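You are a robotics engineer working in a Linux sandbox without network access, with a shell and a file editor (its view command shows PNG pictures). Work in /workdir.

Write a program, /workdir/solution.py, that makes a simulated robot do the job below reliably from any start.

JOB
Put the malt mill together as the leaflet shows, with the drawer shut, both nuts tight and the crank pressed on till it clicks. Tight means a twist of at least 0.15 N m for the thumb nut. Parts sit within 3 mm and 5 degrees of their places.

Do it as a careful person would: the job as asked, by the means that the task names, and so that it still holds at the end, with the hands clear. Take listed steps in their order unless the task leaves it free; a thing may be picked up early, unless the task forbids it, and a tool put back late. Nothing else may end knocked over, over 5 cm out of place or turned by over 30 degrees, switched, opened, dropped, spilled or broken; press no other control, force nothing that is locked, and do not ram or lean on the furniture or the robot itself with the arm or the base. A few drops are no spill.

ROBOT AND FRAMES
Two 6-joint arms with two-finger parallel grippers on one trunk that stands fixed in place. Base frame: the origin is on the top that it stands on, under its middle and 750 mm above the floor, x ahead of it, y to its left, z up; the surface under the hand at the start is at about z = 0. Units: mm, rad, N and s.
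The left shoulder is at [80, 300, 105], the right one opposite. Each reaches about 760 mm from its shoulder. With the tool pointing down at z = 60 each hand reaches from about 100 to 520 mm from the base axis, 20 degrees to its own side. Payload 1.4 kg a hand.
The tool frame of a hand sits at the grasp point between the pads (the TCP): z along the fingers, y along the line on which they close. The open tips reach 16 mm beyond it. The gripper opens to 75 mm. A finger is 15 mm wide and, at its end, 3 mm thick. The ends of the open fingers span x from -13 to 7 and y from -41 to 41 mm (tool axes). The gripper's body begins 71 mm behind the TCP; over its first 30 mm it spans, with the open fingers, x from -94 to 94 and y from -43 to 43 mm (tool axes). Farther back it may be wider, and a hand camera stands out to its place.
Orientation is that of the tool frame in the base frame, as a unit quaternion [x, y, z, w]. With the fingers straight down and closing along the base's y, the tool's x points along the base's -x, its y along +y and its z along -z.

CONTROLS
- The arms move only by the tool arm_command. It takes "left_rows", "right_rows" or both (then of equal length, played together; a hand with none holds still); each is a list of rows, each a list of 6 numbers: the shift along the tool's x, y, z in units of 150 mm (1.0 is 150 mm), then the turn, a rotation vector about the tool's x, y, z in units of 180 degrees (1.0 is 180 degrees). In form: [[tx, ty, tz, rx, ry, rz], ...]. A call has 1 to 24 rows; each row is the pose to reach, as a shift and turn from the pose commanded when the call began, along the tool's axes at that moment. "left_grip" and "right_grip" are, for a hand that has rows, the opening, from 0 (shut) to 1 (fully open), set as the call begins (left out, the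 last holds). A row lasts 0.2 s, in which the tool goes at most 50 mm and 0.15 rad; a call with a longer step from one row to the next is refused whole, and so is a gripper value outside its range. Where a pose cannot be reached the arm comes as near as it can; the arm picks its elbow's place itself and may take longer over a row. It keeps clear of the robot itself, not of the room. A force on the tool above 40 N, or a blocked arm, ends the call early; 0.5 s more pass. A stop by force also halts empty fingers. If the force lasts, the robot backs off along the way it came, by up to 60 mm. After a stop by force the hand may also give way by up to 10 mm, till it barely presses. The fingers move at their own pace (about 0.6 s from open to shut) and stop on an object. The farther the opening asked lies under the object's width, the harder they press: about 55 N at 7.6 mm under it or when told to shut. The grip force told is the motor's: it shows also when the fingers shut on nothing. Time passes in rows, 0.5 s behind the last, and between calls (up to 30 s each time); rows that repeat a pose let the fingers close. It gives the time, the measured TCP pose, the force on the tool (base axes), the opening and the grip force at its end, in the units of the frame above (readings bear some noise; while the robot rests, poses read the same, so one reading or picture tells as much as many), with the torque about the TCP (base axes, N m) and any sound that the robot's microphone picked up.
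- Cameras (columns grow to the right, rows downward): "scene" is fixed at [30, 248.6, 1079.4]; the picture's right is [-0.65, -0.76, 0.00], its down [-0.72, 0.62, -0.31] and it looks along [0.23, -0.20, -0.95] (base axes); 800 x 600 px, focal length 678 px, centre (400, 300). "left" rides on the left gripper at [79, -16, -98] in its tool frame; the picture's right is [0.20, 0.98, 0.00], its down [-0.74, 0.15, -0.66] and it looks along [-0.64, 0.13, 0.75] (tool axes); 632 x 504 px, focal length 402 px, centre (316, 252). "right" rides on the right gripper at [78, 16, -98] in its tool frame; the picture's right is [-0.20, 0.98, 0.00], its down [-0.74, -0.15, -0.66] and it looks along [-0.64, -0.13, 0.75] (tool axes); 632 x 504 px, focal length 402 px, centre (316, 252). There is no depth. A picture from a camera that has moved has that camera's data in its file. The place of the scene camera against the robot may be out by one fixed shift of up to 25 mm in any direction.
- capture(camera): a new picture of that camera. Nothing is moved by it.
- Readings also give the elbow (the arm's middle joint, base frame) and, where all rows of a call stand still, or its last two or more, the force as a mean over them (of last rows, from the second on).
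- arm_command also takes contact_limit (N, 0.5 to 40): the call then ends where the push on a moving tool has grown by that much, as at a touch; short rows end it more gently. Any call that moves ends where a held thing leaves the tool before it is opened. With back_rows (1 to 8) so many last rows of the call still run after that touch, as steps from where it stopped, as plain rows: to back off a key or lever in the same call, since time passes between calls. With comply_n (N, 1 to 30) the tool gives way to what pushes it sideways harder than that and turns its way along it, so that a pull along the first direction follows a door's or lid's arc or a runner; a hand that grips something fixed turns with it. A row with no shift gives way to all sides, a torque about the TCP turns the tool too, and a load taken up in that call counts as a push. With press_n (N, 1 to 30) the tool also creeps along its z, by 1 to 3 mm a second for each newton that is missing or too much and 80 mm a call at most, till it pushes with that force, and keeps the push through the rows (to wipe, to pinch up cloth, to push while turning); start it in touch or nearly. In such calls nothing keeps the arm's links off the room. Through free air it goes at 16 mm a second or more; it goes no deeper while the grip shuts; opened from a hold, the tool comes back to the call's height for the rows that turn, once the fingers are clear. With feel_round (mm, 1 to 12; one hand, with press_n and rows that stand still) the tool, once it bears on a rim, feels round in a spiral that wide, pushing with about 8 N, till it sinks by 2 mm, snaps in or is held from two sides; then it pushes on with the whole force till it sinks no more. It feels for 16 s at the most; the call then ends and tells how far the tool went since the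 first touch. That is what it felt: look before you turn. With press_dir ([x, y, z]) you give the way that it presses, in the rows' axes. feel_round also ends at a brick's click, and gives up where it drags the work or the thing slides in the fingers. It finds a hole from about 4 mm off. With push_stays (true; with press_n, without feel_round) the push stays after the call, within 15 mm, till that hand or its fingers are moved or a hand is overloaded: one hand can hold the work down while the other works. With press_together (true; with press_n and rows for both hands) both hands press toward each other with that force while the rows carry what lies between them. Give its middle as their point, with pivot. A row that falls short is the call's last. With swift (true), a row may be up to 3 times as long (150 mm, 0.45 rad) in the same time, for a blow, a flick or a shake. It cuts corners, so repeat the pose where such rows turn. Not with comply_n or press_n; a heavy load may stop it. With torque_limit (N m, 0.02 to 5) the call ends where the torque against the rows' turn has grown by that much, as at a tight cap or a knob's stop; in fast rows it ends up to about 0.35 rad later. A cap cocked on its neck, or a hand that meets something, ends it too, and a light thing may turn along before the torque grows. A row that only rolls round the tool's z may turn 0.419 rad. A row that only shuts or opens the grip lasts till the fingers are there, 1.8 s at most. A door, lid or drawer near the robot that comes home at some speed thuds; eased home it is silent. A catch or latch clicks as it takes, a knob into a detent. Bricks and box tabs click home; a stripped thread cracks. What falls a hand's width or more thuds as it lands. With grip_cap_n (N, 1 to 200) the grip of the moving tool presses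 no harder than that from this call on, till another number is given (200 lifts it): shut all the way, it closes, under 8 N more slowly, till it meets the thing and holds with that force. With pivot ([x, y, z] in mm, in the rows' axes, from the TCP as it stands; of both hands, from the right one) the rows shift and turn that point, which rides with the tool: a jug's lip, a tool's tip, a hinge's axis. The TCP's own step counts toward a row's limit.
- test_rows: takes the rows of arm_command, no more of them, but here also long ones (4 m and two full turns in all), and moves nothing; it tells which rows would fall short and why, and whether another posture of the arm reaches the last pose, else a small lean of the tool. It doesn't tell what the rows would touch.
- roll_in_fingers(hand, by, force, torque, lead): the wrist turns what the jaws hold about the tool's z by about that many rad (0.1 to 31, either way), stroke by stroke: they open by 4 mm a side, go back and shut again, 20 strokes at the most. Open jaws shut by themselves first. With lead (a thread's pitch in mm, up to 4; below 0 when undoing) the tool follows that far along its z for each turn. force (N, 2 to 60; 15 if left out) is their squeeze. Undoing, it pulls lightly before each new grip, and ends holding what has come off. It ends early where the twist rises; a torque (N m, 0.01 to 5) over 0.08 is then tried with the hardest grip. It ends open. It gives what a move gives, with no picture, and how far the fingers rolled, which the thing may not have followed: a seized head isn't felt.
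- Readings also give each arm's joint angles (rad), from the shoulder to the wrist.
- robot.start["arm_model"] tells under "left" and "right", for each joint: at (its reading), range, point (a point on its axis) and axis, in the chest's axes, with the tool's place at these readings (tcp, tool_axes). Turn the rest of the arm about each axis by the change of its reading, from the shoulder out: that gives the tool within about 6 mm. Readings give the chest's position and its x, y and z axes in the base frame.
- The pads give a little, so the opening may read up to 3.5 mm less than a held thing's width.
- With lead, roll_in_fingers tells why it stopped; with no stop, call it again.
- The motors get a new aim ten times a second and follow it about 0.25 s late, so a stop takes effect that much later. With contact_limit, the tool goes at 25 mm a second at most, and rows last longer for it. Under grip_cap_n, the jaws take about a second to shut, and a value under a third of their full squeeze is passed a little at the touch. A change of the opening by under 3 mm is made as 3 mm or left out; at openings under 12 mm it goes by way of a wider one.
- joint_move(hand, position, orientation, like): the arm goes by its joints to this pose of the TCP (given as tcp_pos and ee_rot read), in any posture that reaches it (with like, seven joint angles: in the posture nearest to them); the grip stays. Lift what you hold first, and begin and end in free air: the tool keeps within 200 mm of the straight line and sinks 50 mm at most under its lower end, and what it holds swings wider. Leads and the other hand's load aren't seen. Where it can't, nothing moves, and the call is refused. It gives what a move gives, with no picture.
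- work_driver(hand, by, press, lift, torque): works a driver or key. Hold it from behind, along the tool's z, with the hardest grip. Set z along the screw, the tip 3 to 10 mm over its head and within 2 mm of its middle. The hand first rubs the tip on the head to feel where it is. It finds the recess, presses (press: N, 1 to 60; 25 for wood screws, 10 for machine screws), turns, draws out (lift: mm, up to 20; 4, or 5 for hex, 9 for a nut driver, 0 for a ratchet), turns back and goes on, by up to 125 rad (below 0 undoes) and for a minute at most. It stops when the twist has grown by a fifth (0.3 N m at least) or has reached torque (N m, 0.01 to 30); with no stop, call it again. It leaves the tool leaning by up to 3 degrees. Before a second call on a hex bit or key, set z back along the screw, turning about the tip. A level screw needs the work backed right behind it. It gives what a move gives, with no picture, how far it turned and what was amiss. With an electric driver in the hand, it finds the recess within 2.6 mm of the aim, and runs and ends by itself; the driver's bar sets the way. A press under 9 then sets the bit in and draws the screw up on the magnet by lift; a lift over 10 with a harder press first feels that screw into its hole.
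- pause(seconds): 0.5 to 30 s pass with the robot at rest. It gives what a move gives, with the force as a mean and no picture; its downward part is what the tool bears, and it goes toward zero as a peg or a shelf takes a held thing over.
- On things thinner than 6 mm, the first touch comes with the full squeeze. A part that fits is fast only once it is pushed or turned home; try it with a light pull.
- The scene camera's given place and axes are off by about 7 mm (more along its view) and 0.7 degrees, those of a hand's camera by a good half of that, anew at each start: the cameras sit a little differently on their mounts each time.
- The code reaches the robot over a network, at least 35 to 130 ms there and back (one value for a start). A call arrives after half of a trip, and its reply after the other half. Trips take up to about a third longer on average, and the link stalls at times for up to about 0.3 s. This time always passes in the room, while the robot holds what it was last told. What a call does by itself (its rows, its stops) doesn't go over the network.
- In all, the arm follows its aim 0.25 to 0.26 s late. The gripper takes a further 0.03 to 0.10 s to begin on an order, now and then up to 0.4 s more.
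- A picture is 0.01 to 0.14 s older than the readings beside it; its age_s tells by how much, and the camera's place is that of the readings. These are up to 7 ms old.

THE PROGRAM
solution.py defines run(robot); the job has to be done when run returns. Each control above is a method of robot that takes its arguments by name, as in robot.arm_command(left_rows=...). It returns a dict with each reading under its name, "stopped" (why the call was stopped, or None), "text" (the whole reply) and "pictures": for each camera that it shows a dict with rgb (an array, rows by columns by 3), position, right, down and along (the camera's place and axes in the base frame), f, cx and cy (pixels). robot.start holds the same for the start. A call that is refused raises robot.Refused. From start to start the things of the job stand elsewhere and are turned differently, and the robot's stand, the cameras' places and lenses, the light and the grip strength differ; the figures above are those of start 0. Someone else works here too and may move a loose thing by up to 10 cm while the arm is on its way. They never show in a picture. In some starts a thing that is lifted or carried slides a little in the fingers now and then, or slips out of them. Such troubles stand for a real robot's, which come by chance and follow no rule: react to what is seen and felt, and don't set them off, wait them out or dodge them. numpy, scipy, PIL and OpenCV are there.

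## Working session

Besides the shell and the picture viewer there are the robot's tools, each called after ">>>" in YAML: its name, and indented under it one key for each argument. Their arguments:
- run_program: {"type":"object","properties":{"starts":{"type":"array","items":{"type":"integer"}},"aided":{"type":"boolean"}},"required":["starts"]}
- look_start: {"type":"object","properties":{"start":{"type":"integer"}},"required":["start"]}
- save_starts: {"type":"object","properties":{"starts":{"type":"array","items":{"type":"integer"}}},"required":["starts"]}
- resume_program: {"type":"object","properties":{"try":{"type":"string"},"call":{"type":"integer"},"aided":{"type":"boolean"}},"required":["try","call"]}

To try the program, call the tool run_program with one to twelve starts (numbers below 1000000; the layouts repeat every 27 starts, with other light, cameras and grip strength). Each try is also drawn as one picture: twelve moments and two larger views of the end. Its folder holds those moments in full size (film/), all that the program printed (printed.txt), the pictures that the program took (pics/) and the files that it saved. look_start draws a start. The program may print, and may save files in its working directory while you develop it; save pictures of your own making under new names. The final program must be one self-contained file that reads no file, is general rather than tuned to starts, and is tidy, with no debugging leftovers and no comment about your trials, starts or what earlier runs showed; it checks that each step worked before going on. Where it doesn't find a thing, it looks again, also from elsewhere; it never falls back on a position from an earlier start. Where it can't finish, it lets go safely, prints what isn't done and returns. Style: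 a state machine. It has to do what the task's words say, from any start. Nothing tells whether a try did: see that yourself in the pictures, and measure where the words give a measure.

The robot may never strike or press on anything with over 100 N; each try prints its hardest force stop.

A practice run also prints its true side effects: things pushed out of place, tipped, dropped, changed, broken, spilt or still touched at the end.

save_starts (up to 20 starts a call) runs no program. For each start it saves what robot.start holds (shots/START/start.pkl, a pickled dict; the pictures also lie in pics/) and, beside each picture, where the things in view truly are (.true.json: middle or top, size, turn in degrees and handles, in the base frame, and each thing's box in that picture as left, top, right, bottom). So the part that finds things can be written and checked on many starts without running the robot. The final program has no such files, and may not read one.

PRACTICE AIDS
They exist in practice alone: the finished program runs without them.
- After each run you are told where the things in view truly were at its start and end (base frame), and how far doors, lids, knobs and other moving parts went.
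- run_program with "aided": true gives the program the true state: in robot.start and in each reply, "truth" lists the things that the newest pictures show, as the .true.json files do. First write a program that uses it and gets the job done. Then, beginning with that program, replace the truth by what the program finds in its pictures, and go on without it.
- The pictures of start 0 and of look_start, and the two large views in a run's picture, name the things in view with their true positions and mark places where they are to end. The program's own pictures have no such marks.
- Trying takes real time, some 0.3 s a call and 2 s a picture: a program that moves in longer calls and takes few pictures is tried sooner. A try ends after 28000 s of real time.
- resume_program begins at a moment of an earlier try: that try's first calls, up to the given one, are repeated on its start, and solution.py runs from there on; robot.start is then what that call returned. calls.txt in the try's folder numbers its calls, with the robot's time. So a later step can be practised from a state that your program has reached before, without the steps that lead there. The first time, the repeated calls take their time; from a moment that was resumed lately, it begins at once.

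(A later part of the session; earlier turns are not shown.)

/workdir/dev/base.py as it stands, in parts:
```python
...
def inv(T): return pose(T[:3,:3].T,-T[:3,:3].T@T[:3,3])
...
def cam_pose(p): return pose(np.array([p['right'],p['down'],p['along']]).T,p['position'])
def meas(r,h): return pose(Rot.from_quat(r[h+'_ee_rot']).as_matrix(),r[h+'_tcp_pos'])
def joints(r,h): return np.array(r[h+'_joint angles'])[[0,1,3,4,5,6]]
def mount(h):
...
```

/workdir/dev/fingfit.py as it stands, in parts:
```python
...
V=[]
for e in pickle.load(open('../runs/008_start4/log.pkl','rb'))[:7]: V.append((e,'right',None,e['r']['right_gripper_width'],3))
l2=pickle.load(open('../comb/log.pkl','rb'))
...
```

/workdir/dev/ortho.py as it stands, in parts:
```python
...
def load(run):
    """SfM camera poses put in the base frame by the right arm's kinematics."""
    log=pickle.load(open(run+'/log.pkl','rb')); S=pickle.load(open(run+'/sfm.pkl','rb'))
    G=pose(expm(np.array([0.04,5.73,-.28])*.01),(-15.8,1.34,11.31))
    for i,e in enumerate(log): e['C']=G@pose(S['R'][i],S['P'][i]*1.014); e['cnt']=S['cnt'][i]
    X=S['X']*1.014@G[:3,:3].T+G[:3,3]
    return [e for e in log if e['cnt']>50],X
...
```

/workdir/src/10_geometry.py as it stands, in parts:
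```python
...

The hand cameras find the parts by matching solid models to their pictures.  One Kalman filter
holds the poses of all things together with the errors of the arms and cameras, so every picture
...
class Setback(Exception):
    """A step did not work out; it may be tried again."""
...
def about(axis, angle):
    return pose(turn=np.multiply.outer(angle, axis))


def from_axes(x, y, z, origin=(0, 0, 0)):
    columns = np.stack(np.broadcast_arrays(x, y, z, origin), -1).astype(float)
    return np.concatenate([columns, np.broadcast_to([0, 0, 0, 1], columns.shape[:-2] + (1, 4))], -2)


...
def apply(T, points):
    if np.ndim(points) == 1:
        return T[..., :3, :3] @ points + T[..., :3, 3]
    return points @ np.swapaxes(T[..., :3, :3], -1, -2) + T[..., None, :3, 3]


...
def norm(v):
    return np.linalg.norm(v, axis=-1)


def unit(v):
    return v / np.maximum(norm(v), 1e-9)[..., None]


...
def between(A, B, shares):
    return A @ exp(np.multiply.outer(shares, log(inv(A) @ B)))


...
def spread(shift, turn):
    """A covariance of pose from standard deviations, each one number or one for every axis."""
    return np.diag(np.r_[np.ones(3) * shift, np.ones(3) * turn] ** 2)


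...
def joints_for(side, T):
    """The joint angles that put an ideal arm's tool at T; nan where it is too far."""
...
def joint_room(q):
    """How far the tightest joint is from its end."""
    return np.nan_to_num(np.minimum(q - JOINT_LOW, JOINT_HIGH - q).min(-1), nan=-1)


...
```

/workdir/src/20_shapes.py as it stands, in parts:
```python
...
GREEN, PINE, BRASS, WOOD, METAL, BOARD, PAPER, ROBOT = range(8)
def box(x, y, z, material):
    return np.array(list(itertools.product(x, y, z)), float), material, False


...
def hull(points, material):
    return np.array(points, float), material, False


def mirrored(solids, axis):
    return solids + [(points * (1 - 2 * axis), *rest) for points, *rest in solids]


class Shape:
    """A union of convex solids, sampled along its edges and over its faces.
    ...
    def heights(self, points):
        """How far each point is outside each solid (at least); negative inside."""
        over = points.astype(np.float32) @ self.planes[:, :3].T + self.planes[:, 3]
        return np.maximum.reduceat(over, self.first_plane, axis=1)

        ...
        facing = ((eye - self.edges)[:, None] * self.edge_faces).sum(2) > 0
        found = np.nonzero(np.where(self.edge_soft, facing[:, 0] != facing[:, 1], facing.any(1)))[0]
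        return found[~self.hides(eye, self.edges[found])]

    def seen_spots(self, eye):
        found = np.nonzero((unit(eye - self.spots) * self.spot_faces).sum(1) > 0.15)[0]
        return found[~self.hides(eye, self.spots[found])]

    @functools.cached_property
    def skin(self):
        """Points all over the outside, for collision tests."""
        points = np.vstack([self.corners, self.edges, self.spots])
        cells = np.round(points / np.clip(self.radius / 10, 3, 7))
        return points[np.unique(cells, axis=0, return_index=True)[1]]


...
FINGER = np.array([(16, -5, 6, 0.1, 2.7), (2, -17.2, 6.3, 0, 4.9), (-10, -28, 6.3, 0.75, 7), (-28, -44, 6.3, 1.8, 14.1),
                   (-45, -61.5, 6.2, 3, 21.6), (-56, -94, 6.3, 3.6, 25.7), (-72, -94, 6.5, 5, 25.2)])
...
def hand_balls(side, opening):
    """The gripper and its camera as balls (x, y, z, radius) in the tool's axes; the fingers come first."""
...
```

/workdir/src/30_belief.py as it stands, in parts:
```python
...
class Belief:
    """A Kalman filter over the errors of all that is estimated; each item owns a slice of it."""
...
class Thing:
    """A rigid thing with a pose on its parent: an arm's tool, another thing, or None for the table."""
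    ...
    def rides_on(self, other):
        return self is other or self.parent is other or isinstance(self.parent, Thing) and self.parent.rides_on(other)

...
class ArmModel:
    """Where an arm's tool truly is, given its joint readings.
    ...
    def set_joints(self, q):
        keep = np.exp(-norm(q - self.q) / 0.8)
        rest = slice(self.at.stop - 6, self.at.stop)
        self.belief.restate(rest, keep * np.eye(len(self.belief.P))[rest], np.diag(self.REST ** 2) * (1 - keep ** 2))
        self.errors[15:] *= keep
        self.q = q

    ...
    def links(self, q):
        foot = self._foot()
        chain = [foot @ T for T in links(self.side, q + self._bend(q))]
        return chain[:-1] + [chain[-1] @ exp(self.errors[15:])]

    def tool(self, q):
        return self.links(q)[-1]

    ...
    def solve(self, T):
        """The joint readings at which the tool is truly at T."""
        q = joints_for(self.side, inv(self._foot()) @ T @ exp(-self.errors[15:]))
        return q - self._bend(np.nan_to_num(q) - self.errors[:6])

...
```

```bash
cd /workdir; df -h . | tail -1; du -sh runs comb shots pics; ls runs/009_start4/pics | head -8; ls runs/008_start4/pics | head -5; cat runs/008_start4/pics/$(ls runs/008_start4/pics | grep 'right.json' | sed -n 2p); head -5 runs/009_start4/calls.txt | cut -c1-200; ls runs/009_start4
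```

```text
/dev/vda        252G  2.3G   79G   3% /
477M	runs
168M	comb
191M	shots
4.0K	pics
000_left.json
000_left.png
000_right.json
000_right.png
000_scene.json
000_scene.png
008_left.json
008_left.png
000_left.json
000_left.png
000_right.json
000_right.png
000_scene.json
{"position": [113.2, -402.6, 241.2], "right": [0.2059, 0.9784, 0.014], "down": [0.6759, -0.1526, 0.7211], "along": [0.7076, -0.1391, -0.6928], "f": 401.5, "cx": 316.0, "cy": 252.0, "age_s": 0.087}1 2.4 s arm_command
2 4.7 s arm_command
3 6.1 s joint_move
4 7.4 s arm_command
5 8.6 s joint_move
calls.txt
film
film.png
log.pkl
pics
printed.txt
solution.py
```

```bash
cd /workdir; cat > src/50_motion.py <<'EOF'


# --------------------------------------------------------------------------------------- motion

FAR = 40          # clearances beyond this are not worked out
FREE = 10         # the clearance kept in free air
JOINT_SPARE = 0.03


class Hand:
    """One arm with its gripper and camera."""

    def __init__(self, world, name):
        self.world, self.name, self.side = world, name, SIDES[name]
        self.model = ArmModel(world.belief, self.side, np.zeros(6))
        self.take_readings(world.robot.start)
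        self.told_mount = inv(self.told_pose) @ told_camera(world.robot.start["pictures"][name])
        self.camera = Thing(world.belief, name + " camera", None, self.model, self.told_mount, spread(2.5, 0.35 * DEG))
        self.load = None

    @property
    def pose(self):
        return self.model.pose

    @property
    def other(self):
        return next(hand for hand in self.world.hands if hand is not self)

    def take_readings(self, reply):
        self.told_pose = links(self.side, np.delete(reply[self.name + "_joint angles"], 2))[-1]
        self.told_pose[:3, 3] = reply[self.name + "_tcp_pos"]
        self.model.set_joints(joints_for(self.side, self.told_pose))
        self.opening = reply[self.name + "_gripper_width"]
        self.force = np.array(reply.get(self.name + "_mean force", reply[self.name + "_contact_force"]))
        self.torque = np.array(reply[self.name + "_ft_torque"])

    # ---- what is in the way

    def balls(self, q, opening=None):
        """Centres and radii of balls that cover the arm; those far from the fingertips have some to spare."""
        chain = self.model.links(q)
        hand = hand_balls(self.side, round(self.opening if opening is None else opening))
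        arm = np.stack([apply(chain[link], np.array(point)) for link, point, _ in ARM_BALLS], -2)
        radii = np.r_[hand[:, 3] + np.clip(-0.06 * hand[:, 2], 0, 5), [radius + 5 for _, _, radius in ARM_BALLS]]
        return np.concatenate([apply(chain[-1], hand[:, :3]), arm], -2), radii

    def clearance(self, q, opening=None, ignore=(), extra=()):
        """The least gap between the arm, at each of the postures q, and anything else."""
        centres, radii = self.balls(q, opening)
        solids = self.world.solids(ignore=[*ignore, self.load]) + list(extra)
        room = least_gap(centres, radii, solids)
        outer, upper = slice(0, -len(ARM_BALLS)), slice(-len(ARM_BALLS), 5 - len(ARM_BALLS))
        big = radii > 8
        room = np.minimum(room, least_gap(centres[:, outer], radii[outer], [(FIXTURES, np.eye(4))]))
        room = np.minimum(room, ball_gap(centres[:, outer][:, big[outer]], radii[outer][big[outer]], centres[:, upper], radii[upper]))
        if self.other not in ignore:
            theirs, their_radii = self.other.balls(self.other.model.q[None])
            mine, those = big | (np.arange(len(radii)) % 7 == 0), (their_radii > 8) | (np.arange(len(their_radii)) % 7 == 0)
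            room = np.minimum(room, ball_gap(centres[:, mine], radii[mine], theirs[:, those], their_radii[those]) - 10)
        return room

    def load_clearance(self, q, ignore=()):
        if not self.load:
            return np.full(len(q), FAR)
        points = apply(self.model.tool(q) @ self.load.local, self.load.shape.skin)
        solids = self.world.solids(ignore=[*ignore, self.load]) + [(FIXTURES, np.eye(4))]
        theirs, their_radii = self.other.balls(self.other.model.q[None])
        room = ball_gap(points[:, ::9], 0, theirs[:, their_radii > 8], their_radii[their_radii > 8])
        return np.minimum(room, least_gap(points, np.zeros(points.shape[1]), solids))

    def room(self, q):
        return np.minimum(self.clearance(q), self.load_clearance(q))

    def route(self, goal):
        """Postures that lead to `goal` through free air: a straight way if there is one, else two random trees."""
        start = self.model.q
        ends = np.array([start, goal])
        end_room = np.minimum(self.room(ends) - 0.5, FREE)

        def free(a, b):
            steps = np.linspace(a, b, int(np.abs(b - a) @ (45, 45, 35, 25, 20, 12)) + 2)
            need = np.minimum(FREE, (end_room + 40 * norm(steps[:, None] - ends)).min(1))
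            return all((self.room(steps[k::3]) >= need[k::3]).all() for k in range(min(3, len(steps))))

        if free(start, goal):
            return [goal]
        trees = [[(start, None)], [(goal, None)]]
        for k in range(500):
            tree, other = trees[k % 2], trees[1 - k % 2]
            middle = start + (goal - start) * RANDOM.uniform() + (0, -0.25, -0.1, -0.1, 0, 0)
            aim = np.clip(middle + RANDOM.normal(size=6) * (0.15 + k / 500), JOINT_LOW + 0.1, JOINT_HIGH - 0.1)
            near = min(tree, key=lambda node: norm(node[0] - aim))
            aim = near[0] + (aim - near[0]) * min(1, RANDOM.uniform(0.15, 0.8) / norm(aim - near[0]))
            if not free(near[0], aim):
                continue
            tree.append((aim, near))
            meet = min(other, key=lambda node: norm(node[0] - aim))
            if free(aim, meet[0]):
                halves = [[], []]
                for half, node in zip(halves, (tree[-1], meet) if k % 2 == 0 else (meet, tree[-1])):
                    while node:
                        half.append(node[0])
                        node = node[1]
                rest, way = halves[0][::-1] + halves[1], []
                while len(rest) > 1:
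                    rest = rest[next((j for j in range(len(rest) - 1, 1, -1) if free(rest[0], rest[j])), 1):]
                    way.append(rest[0])
                return way
        raise Setback(f"the {self.name} arm finds no free way")

    # ---- moving

    def play(self, told_poses, opening=None, **options):
        """Sends poses, in the terms of the readings, as rows.  Returns whether they ran to their end."""
        for k in range(0, len(told_poses), 24):
            rows = log(inv(self.told_pose) @ np.array(told_poses[k:k + 24])) / np.repeat([150, PI], 3)
            options[self.name + "_rows"] = rows.tolist()
            if opening is not None:
                options[self.name + "_grip"] = float(np.clip(opening / FULL_OPENING, 0, 1))
            reply = self.world.hear(self.world.robot.arm_command(**options))
            if reply["stopped"]:
                return False
        return True

    def follow(self, postures, pace=1.0, **options):
        """Moves through the postures, easing in and out; at pace 1 the tool goes 35 mm a row."""
        dense = np.vstack([np.linspace(a, b, int(norm(b - a) * 100) + 2) for a, b in itertools.pairwise([self.model.q, *postures])])
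        tools = links(self.side, dense)[-1]
        far, turn = gap(tools[:-1], tools[1:])
        gone = np.r_[0, np.cumsum(np.maximum(far / 35, turn / 0.11) / pace)]
        rows = int(gone[-1] * 1.15 + 1.7)
        shares = np.arange(1, rows + 1) / rows
        marks = gone[-1] * (shares - 0.14 * np.sin(2 * PI * shares) / (2 * PI))
        chosen = np.stack([np.interp(marks, gone, column) for column in dense.T], -1)
        return self.play(links(self.side, chosen)[-1], **options)

    def travel(self, goal, **options):
        """Goes through free air to the posture `goal`."""
        done = self.follow(self.route(goal), 0.75 if self.load else 1.0, **options)
        if done and np.abs(self.model.q - goal).max() > 3 * DEG:
            done = self.follow([goal], 0.5)
        if not done or np.abs(self.model.q - goal).max() > 5 * DEG:
            raise Setback(f"the {self.name} arm was held up on its way")

    def line(self, target, speed=15, **options):
        """Takes the tool straight to the true pose `target`, at `speed` mm a row."""
        far, turn = gap(self.pose, target)
        postures = self.model.solve(between(self.pose, target, np.linspace(0, 1, int(far / 5 + turn / 0.03) + 2)[1:]))
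        if joint_room(postures).min() < -0.01:
            raise Setback(f"the {self.name} arm cannot reach along its line")
        return self.follow(postures, speed / 35, **options)

    def settle(self, target, within=0.4, tries=4):
        """Corrects for the joints' lag till the tool rests at `target`."""
        for _ in range(tries):
            far, turn = gap(self.pose, target)
            if far + 40 * turn < within or not self.line(target):
                break

    def grip(self, opening, force=200):
        self.play([self.told_pose] * 2, opening, grip_cap_n=force)

    # ---- looking

    def snap(self):
        picture = self.world.robot.capture(camera=self.name)["pictures"][self.name]
        q = joints_for(self.side, told_camera(picture) @ inv(self.told_mount))
        self.model.set_joints(q)
        return View(self, picture, q, self.opening)

    def viewpoints(self, target, distances, steepest=0.0, flattest=55 * DEG, count=1500):
        """Free postures from which the camera has `target` well in its picture, with their lines of sight."""
        down = np.arccos(RANDOM.uniform(np.cos(flattest), np.cos(steepest), count))
        sight = apply(about(Z, RANDOM.uniform(0, 2 * PI, count)) @ about(Y, down), -Z)
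        across = apply(about(Z, RANDOM.uniform(0, 2 * PI, count)), X)
        across = unit(np.cross(sight, across))
        eye = target - sight * RANDOM.uniform(*distances, (count, 1))
        cameras = from_axes(across, np.cross(sight, across), sight, eye) @ about(X, -16 * DEG)
        q = self.model.solve(cameras @ inv(self.camera.local))
        good = np.nonzero(joint_room(q) > 0.08)[0][:150]
        good = good[self.room(q[good]) > FREE + 8]
        return q[good], sight[good]


def least_gap(centres, radii, solids):
    """For each row of balls, the least gap to the table and to the solids, given as (shape, pose)."""
    room = np.minimum((centres[..., 2] - radii).min(-1), FAR)
    low, high = centres.min(1) - radii.max(), centres.max(1) + radii.max()
    for shape, T in solids:
        corners = apply(T, shape.corners)
        rows = np.nonzero(((low < corners.max(0) + FAR) & (high > corners.min(0) - FAR)).all(1))[0]
        local = apply(inv(T), centres[rows])
        beyond = np.maximum(shape.low - local, local - shape.high).max(-1) - radii
        row, ball = np.nonzero(beyond < room[rows, None])
        if len(row):
            np.minimum.at(room, rows[row], shape.heights(local[row, ball]).min(1) - radii[ball])
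    return room


def ball_gap(centres, radii, others, other_radii):
    square = (centres ** 2).sum(-1)[..., None] + (others ** 2).sum(-1)[:, None] - 2 * centres @ np.swapaxes(others, 1, 2)
    return (np.sqrt(np.maximum(square, 0)) - np.reshape(radii, (-1, 1)) - other_radii).min((1, 2))
EOF
cat > src/40_vision.py <<'EOF'
def told_camera(picture):
    T = from_axes(picture["right"], picture["down"], picture["along"], picture["position"])
    return exp(log(T))
class View:
    def __init__(self, hand, picture, q, opening):
        self.hand, self.picture, self.q, self.opening = hand, picture, q, opening
EOF
cat > src/60_world.py <<'EOF'


# ---------------------------------------------------------------------------------------- world

UNEXPLORED = Shape([box((110, 700), (-650, 650), (0, 160), PAPER),
                    hull([(x, y, z) for x, z in ((440, 0), (570, 275), (800, 275), (800, 0)) for y in (-420, 420)], PAPER)], step=100)


class World:
    """The robot and all it knows of the things on the table."""

    def __init__(self, robot):
        self.robot, self.belief = robot, Belief()
        self.hands = [Hand(self, name) for name in SIDES]
        self.things = []
        self.explored = False

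    def hear(self, reply):
        for hand in self.hands:
            hand.take_readings(reply)
        return reply

    def solids(self, ignore=()):
        known = [(thing.shape, thing.pose) for thing in self.things
                 if thing.known and not any(thing.rides_on(other) for other in ignore if isinstance(other, Thing))]
        return known if self.explored else known + [(UNEXPLORED, np.eye(4))]

    def rise(self, hand):
        """Lifts the fingertips straight up from where they start, leaning the tool only as far as the reach asks."""
        start = hand.pose
        lean = unit(np.cross(start[:3, 3] - LINK_ENDS[0] * (1, hand.side, 1), Z))
        postures = []
        for height in np.linspace(start[2, 3], 230, 8)[1:]:
            tools = pose(np.r_[start[:2, 3], height], np.multiply.outer(np.arange(0, 60) * DEG, lean)) @ pose(-start[:3, 3]) @ start
            q = hand.model.solve(tools)
            postures.append(q[np.argmax(joint_room(q) > 0.08)])
        hand.follow(postures, 0.6)

    def tour(self, hand):
        """Pictures of the hand's half of the table, every spot from two sides."""
        stops = []
        for x, y in ((340, 0), (340, 0), (250, 200), (450, 200), (250, 410), (450, 410)):
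            q, sight = hand.viewpoints(np.array([x, y * hand.side, 30]), (330, 420), flattest=42 * DEG, count=4000)
            first = np.argmin(sight[:, 2] + RANDOM.uniform(0, 0.1, len(q)))
            stops += [q[first], q[np.argmax(np.minimum(norm(sight - sight[first]), 0.6) + RANDOM.uniform(0, 0.1, len(q)))]]
        views = []
        while stops:
            hand.travel(stops.pop(np.argmin(norm(np.array(stops) - hand.model.q))))
            views.append(hand.snap())
        return views

    def park(self, hand):
        hand.travel(np.array([-0.25, -0.45, 1.45, 1.25, PI / 2, 0]))
EOF
cat > src/dev_hooks.py <<'EOF'


# ======================================================================= development only
import os, pickle, sys, time
np.set_printoptions(precision=2, suppress=True, linewidth=170)
class Spy:
    """Counts calls, keeps truth and a light log."""
    def __init__(s, robot):
        s.robot, s.start, s.Refused, s.calls, s.truth, s.log, s.last = robot, robot.start, robot.Refused, 0, {}, [], robot.start
        s.note(robot.start)
    def note(s, r):
        if r.get('truth'): s.now = r['truth']
    def __getattr__(s, name):
        if name.startswith('__') or name in ('robot', 'now'): raise AttributeError(name)
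        def call(**kw):
            r = getattr(s.robot, name)(**kw); s.calls += 1; s.note(r)
            if name == 'capture':
                s.log.append(dict(call=s.calls, hand=kw['camera'], pic={k: v for k, v in r['pictures'][kw['camera']].items() if k != 'rgb'}, r={k: v for k, v in s.last.items() if k not in ('pictures', 'truth', 'text')}, truth=r.get('truth')))
            elif name != 'test_rows':
                s.last = r
                extra = {a: b for a, b in r.items() if a not in s.start and not any(w in a for w in ('joints allow', 'mean force', 'stops so far', 'stopped in'))}
                if r['stopped'] or extra: print('  !', s.calls, str(r['stopped'])[:150], str(extra)[:260])
            return r
        return call
EOF
cat > src/dev_survey.py <<'EOF'
def run(robot):
    spy = Spy(robot); w = World(spy); t = time.time()
    for h in w.hands: w.rise(h)
    for h in w.hands: w.park(h)
    for h in w.hands: w.tour(h); w.park(h)
    pickle.dump(dict(log=spy.log, start={k: (v if k != 'pictures' else {c: {a: b for a, b in p.items() if a != 'rgb'} for c, p in v.items()}) for k, v in robot.start.items()}), open('log.pkl', 'wb'))
    print('real', round(time.time() - t))
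EOF
cat > build.sh <<'EOF'
#!/bin/bash
# build.sh [dev files..]: joins src/NN_*.py (+ dev files) into solution.py
cd /workdir; cat src/[0-9]*.py > solution.py
if [ $# -gt 0 ]; then cat src/dev_hooks.py >> solution.py; for f in "$@"; do cat src/dev_$f.py >> solution.py; done; fi
python3 -m py_compile solution.py
EOF
chmod +x build.sh; ./build.sh survey
cat > dev/fake.py <<'EOF'
import sys,pickle,numpy as np
sys.path.insert(0,'/workdir')
import solution as S
class Fake:
    Refused=RuntimeError
    def __init__(s,n):
        s.start=pickle.load(open(f'/workdir/shots/{n}/start.pkl','rb')); s.r=dict(s.start); s.r['stopped']=None; s.n=0
        s.T={h:S.links(sd,np.delete(s.r[h+'_joint angles'],2))[-1] for h,sd in S.SIDES.items()}
        s.M={h:S.inv(s.T[h])@S.told_camera(s.start['pictures'][h]) for h in S.SIDES}
    def arm_command(s,**kw):
        for h,sd in S.SIDES.items():
            if h+'_rows' in kw:
                R=S.exp(np.array([[0]*6]+kw[h+'_rows'])*np.repeat([150,np.pi],3)); d,a=S.gap(R[:-1],R[1:]); assert d.max()<=50 and a.max()<=.15,(d,a); s.n+=len(d)
                s.T[h]=s.T[h]@R[-1]; s.r[h+'_joint angles']=np.insert(S.joints_for(sd,s.T[h]),2,0); s.r[h+'_tcp_pos']=s.T[h][:3,3]
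            if h+'_grip' in kw: s.r[h+'_gripper_width']=75*kw[h+'_grip']
        return dict(s.r)
    def capture(s,camera):
        C=s.T[camera]@s.M[camera]; p=dict(s.start['pictures'][camera]); p.update(right=C[:3,0],down=C[:3,1],along=C[:3,2],position=C[:3,3]); return dict(pictures={camera:p})
if __name__=='__main__':
    import os; os.chdir('/tmp')
    for n in sys.argv[1:]: f=Fake(n); S.run(f); print(f.n,'rows')
EOF
cd dev; python3 fake.py 0 3 7
```

```text
Traceback (most recent call last):
  File "/workdir/dev/fake.py", line 21, in <module>
    for n in sys.argv[1:]: f=Fake(n); S.run(f); print(f.n,'rows')
                                      ~~~~~^^^
  File "/workdir/solution.py", line 808, in run
    for h in w.hands: w.tour(h); w.park(h)
                      ~~~~~~^^^
  File "/workdir/solution.py", line 770, in tour
    first = np.argmin(sight[:, 2] + RANDOM.uniform(0, 0.1, len(q)))
ValueError: attempt to get argmin of an empty sequence
```

```bash
cd /workdir/dev; wc -l ../src/*; cat > t1.py <<'EOF'
from fake import *
np.set_printoptions(precision=2,suppress=True,linewidth=170)
f=Fake(0); w=S.World(f)
for h in w.hands: w.rise(h); print(h.pose[:3,2:].T, h.room(h.model.q[None]))
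for h in w.hands: w.park(h); print(h.pose[:3,2:].T, h.room(h.model.q[None]))
h=w.hands[1]
for x, y in ((340, 0), (250, 200), (450, 200), (250, 410), (450, 410)):
  for d in ((330,420),(420,520)):
    q,s=h.viewpoints(np.array([x,-y,30]),d,flattest=50*S.DEG,count=4000); print(x,y,d,len(q),np.degrees(np.arccos(-s[:,2])).min() if len(q) else '')
EOF
python3 t1.py
```

```text
  160 ../src/10_geometry.py
  211 ../src/20_shapes.py
  147 ../src/30_belief.py
    6 ../src/40_vision.py
  202 ../src/50_motion.py
   53 ../src/60_world.py
   24 ../src/dev_hooks.py
    7 ../src/dev_survey.py
  810 total
[[  0.31  -0.01  -0.95]
 [394.57 298.23 230.02]] [-29.03]
[[   0.31    0.01   -0.95]
 [ 393.38 -297.68  229.83]] [-28.9]
[[  0.74   0.19  -0.65]
 [289.92 358.71 333.81]] [8.84]
[[   0.74   -0.19   -0.65]
 [ 289.92 -358.71  333.81]] [8.84]
340 0 (330, 420) 7 30.83944116234244
340 0 (420, 520) 16 30.915494717728077
250 200 (330, 420) 0 
250 200 (420, 520) 0 
450 200 (330, 420) 9 37.5697131002771
450 200 (420, 520) 17 32.887199856970554
250 410 (330, 420) 0 
250 410 (420, 520) 0 
450 410 (330, 420) 4 35.53590554045627
450 410 (420, 520) 16 35.42016477155503
```

```bash
cd /workdir; python3 - <<'EOF'
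s=open('src/60_world.py').read()
s=s.replace("UNEXPLORED = Shape([box((110, 700), (-650, 650), (0, 160), PAPER),","UNEXPLORED = Shape([box((100, 700), (-650, 650), (0, 70), PAPER), box((160, 700), (-220, 220), (0, 160), PAPER),\n                    box((250, 700), (-420, 420), (0, 160), PAPER),")
open('src/60_world.py','w').write(s)
EOF
./build.sh survey; cd dev; python3 t1.py
```

```text
[[  0.31  -0.01  -0.95]
 [394.57 298.23 230.02]] [32.94]
[[   0.31    0.01   -0.95]
 [ 393.38 -297.68  229.83]] [32.91]
[[  0.74   0.19  -0.65]
 [289.92 358.71 333.81]] [40.]
[[   0.74   -0.19   -0.65]
 [ 289.92 -358.71  333.81]] [40.]
340 0 (330, 420) 79 12.429880187564182
340 0 (420, 520) 39 14.696139994371782
250 200 (330, 420) 0 
250 200 (420, 520) 0 
450 200 (330, 420) 78 10.506989925250139
450 200 (420, 520) 49 17.082742863576783
250 410 (330, 420) 0 
250 410 (420, 520) 0 
450 410 (330, 420) 89 12.998337519985808
450 410 (420, 520) 41 25.19674551067775
```

```bash
cd /workdir; cat > src/40_vision.py <<'EOF'


# --------------------------------------------------------------------------------------- vision

def told_camera(picture):
    return exp(log(from_axes(picture["right"], picture["down"], picture["along"], picture["position"])))


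class Lens:
    def __init__(self, picture):
        self.f, self.centre = picture["f"], np.array([picture["cx"], picture["cy"]]) - 0.5
        self.size = np.array(picture["rgb"].shape[1::-1])

    def pixels(self, points):
        """Where points in the camera's axes fall; those behind it fall far outside."""
        return points[..., :2] * (self.f / np.maximum(points[..., 2:], 1e-3)) + self.centre

    def read(self, plane, pixels, *channel):
        """The plane's values at the pixels; outside the picture, those of its rim."""
        at = np.clip(pixels + 0.5, 0, self.size - 1).astype(np.intp)
        return plane[*channel, at[..., 1], at[..., 0]]

    def free_of_gripper(self, mount, opening):
        """A mask of the pixels that the hand's own gripper leaves free."""
        free = np.zeros(self.size[::-1], np.uint8)
        free[3:-3, 3:-3] = 1
        for points, _, _ in gripper_solids(opening):
            outline = cv2.convexHull(self.pixels(apply(inv(mount), points)).astype(np.int32))
            cv2.fillConvexPoly(free, outline, 0)
            cv2.polylines(free, [outline], True, 0, 9)
        return free > 0


class View:
    def __init__(self, hand, picture, q, opening):
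        self.hand, self.picture, self.q, self.opening = hand, picture, q, opening
EOF
python3 - <<'EOF'
s=open('src/20_shapes.py').read()
a=s.index("@functools.cache\ndef fingers"); b=s.index("@functools.cache\ndef hand_balls")
s=s[:a]+'''def gripper_solids(opening):
    finger = [hull([(x, opening / 2 + y, row[0]) for row in pair for x in row[1:3] for y in row[3:]], ROBOT)
              for pair in itertools.pairwise(FINGER)]
    return mirrored(finger, Y) + [box((-94, 13), (-70, 70), (-90, -62), ROBOT)]


@functools.cache
def gripper(opening):
    return Shape(gripper_solids(opening), step=3)


'''+s[b:]
open('src/20_shapes.py','w').write(s)
s=open('src/50_motion.py').read()
s=s.replace('''        self.load = None
''','''        self.lens = Lens(world.robot.start["pictures"][name])
        self.load = None
''')
a=s.index("    def viewpoints"); b=s.index("def least_gap")
s=s[:a]+'''    def viewpoints(self, targets, distances, flattest, count):
        """Up to `count` free postures from which the camera looks at one of the targets."""
        n = 25 * count
        down = np.arccos(RANDOM.uniform(np.cos(flattest), 1, n))
        sight = apply(about(Z, RANDOM.uniform(0, 2 * PI, n)) @ about(Y, down), -Z)
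        across = unit(np.cross(sight, RANDOM.normal(size=(n, 3))))
        eye = RANDOM.choice(targets, n) - sight * RANDOM.uniform(*distances, (n, 1))
        cameras = from_axes(across, np.cross(sight, across), sight, eye) @ about(X, RANDOM.uniform(-20, -8, n) * DEG)
        q = self.model.solve(cameras @ inv(self.camera.local))
        q = q[joint_room(q) > 0.08][:count]
        return q[self.room(q) > FREE + 8] if len(q) else q

    def coverage(self, q, points):
        """For each posture and point, the line of sight over its length squared; zero where the point is not in the picture."""
        cameras = self.model.tool(q) @ self.camera.local
        free = self.lens.free_of_gripper(self.camera.local, self.opening)
        shown = self.lens.read(free, self.lens.pixels(apply(inv(cameras), points)))
        sight = points - cameras[:, None, :3, 3]
        return sight * (shown / norm(sight) ** 2)[..., None]


'''+s[b:]
open('src/50_motion.py','w').write(s)
s=open('src/60_world.py').read()
a=s.index("    def tour"); b=s.index("    def park")
s=s[:a]+'''    def tour(self, hand, spots, count):
        """Takes `count` pictures that between them show the spots several times, from near and from above."""
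        q = hand.viewpoints(spots, (250, 480), 50 * DEG, 500)
        worth = np.clip(-400 * hand.coverage(q, spots)[..., 2], 0, 1) ** 2
        wanted, stops = np.ones(len(spots)), []
        for _ in range(count if len(q) else 0):
            best = np.argmax(worth @ wanted)
            stops.append(q[best])
            wanted *= 1 - 0.7 * worth[best]
            worth *= np.minimum(norm(q - q[best]), 1)[:, None]
        views = []
        while stops:
            hand.travel(stops.pop(np.argmin(norm(np.array(stops) - hand.model.q))))
            views.append(hand.snap())
        return views

'''+s[b:]
s=s.replace('''

class World:''','''TABLE_SPOTS = np.array([(x, y, 20) for x in range(140, 541, 40) for y in range(-600, 601, 40)], float)


class World:''',1)
open('src/60_world.py','w').write(s)
s=open('src/dev_survey.py').read()
s=s.replace("w.tour(h)","w.tour(h, TABLE_SPOTS[TABLE_SPOTS[:, 1] * h.side > -130], 12)")
open('src/dev_survey.py','w').write(s)
EOF
./build.sh survey; cd dev;  cat > t1.py <<'EOF'
from fake import *
np.set_printoptions(precision=1,suppress=True,linewidth=170)
f=Fake(0); w=S.World(f)
for h in w.hands: w.rise(h)
for h in w.hands: w.park(h)
h=w.hands[1]; import time; t=time.time(); P=S.TABLE_SPOTS
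V=w.tour(h,P[P[:,1]*h.side>-130],12); print(time.time()-t,f.n)
q=np.array([v.q for v in V]); c=h.coverage(q,P); print(((-400*c[...,2]).clip(0,1)**2).sum(0).reshape(11,-1)[:,:20]); print(((c[...,2]<0)).sum(0).reshape(11,-1)[:,:20]); print(np.c_[q,(h.model.tool(q)@h.camera.local)[:,:3,3]])
EOF
python3 t1.py
```

```text
0.4337005615234375 208
[[1.7 2.  2.  2.  2.7 3.5 2.9 1.  1.  2.7 2.7 3.3 2.7 1.7 1.7 1.7 1.6 2.1 1.3 0.6]
 [2.3 2.6 3.4 2.5 2.7 3.  3.7 1.  1.  3.9 2.8 2.7 2.8 2.8 2.8 1.7 2.5 2.3 1.3 0.6]
 [2.3 2.7 1.8 2.8 2.9 3.6 2.8 3.  2.  3.  3.1 2.7 3.  2.8 3.8 2.8 2.6 2.3 1.4 0.6]
 [1.6 2.6 2.9 3.9 3.  3.6 2.4 3.  3.  3.  2.3 3.8 4.6 4.  5.8 2.8 3.6 2.6 2.3 0.6]
 [2.7 2.5 3.3 2.6 3.8 4.6 5.3 4.6 3.8 6.  5.6 6.6 4.5 3.8 4.7 4.8 3.6 2.5 2.3 0.6]
 [2.6 3.1 4.  5.4 3.7 5.8 5.2 4.4 4.7 5.9 5.4 5.3 4.5 3.6 4.5 4.7 4.4 2.4 2.2 0.5]
 [2.3 3.1 4.6 4.4 4.5 5.  4.1 3.4 3.6 4.  4.  3.2 3.3 3.4 5.1 4.3 4.  2.9 1.9 0.5]
 [1.6 2.7 4.2 4.1 3.5 3.9 3.9 3.1 3.1 2.5 2.6 1.9 3.  2.4 2.8 3.  2.9 2.6 1.6 0.4]
 [2.4 1.8 2.4 3.1 3.5 2.7 2.6 1.9 2.9 2.1 3.1 2.6 2.7 2.7 2.7 2.1 2.5 2.2 1.9 0.8]
 [2.2 2.3 2.  2.6 2.4 1.1 1.  1.3 1.8 1.8 2.7 2.4 2.4 2.4 2.3 1.9 1.7 1.9 1.6 1.1]
 [2.  2.1 2.2 2.1 2.2 1.3 1.1 0.9 1.2 0.8 1.5 1.6 1.6 1.6 1.9 1.6 1.4 1.3 1.4 0.9]]
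[[2 2 2 2 3 4 3 1 1 3 3 4 3 2 2 2 2 3 2 1]
 [3 3 4 3 3 3 4 1 1 4 3 3 3 3 3 2 3 3 2 1]
 [3 3 2 3 3 4 3 3 2 3 4 3 3 3 4 3 3 3 2 1]
 [2 3 3 4 3 4 3 3 3 3 3 4 5 4 6 3 4 3 3 1]
 [4 3 4 3 4 5 6 5 4 7 7 8 5 4 5 5 4 3 3 1]
 [4 4 5 6 4 7 6 5 5 7 7 7 6 4 5 5 5 3 3 1]
 [4 5 6 5 5 6 5 4 5 6 6 5 5 4 6 5 5 4 3 1]
 [3 5 6 5 4 5 5 4 5 5 5 4 5 4 4 4 4 4 3 1]
 [4 4 4 4 5 4 4 3 6 5 6 5 5 5 5 3 4 4 4 2]
 [4 4 4 4 4 2 2 3 5 5 6 5 5 5 5 4 3 4 4 3]
 [4 4 4 3 4 3 3 3 4 3 4 4 4 4 5 4 3 3 4 3]]
[[  -0.6   -0.5    2.     1.4    1.1    0.7  189.9 -253.6  299.8]
 [  -1.6   -0.3    2.1    1.4    1.     0.4  144.1 -384.4  277.2]
 [  -0.7   -0.4    1.9    1.4    1.2    1.9  321.3 -347.9  346.8]
 [   0.1   -0.8    2.     1.2    1.2    1.6  170.9 -149.1  364.8]
 [   0.3   -0.2    1.4    1.4    1.     1.8  264.4  -93.7  450.1]
 [   0.2    0.4    1.2    1.4    0.9    1.   348.5 -112.9  340.5]
 [   0.5    0.1    1.5    1.3    0.8    0.7  208.9  -80.4  335.1]
 [  -1.     0.2    1.8    0.9    0.5    1.9  365.5 -546.8  306.7]
 [   0.1    0.     1.5    1.4    2.3   -1.8  359.5 -414.4  392.9]
 [  -0.    -0.6    2.2    1.1    2.4   -1.9  216.6 -436.2  342.8]
 [   1.3   -0.4    2.     1.4    2.2   -1.9  239.5 -146.   326.6]
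 [   1.5    0.4    1.4    1.3    2.7   -1.7  215.7   47.9  363.4]]
```

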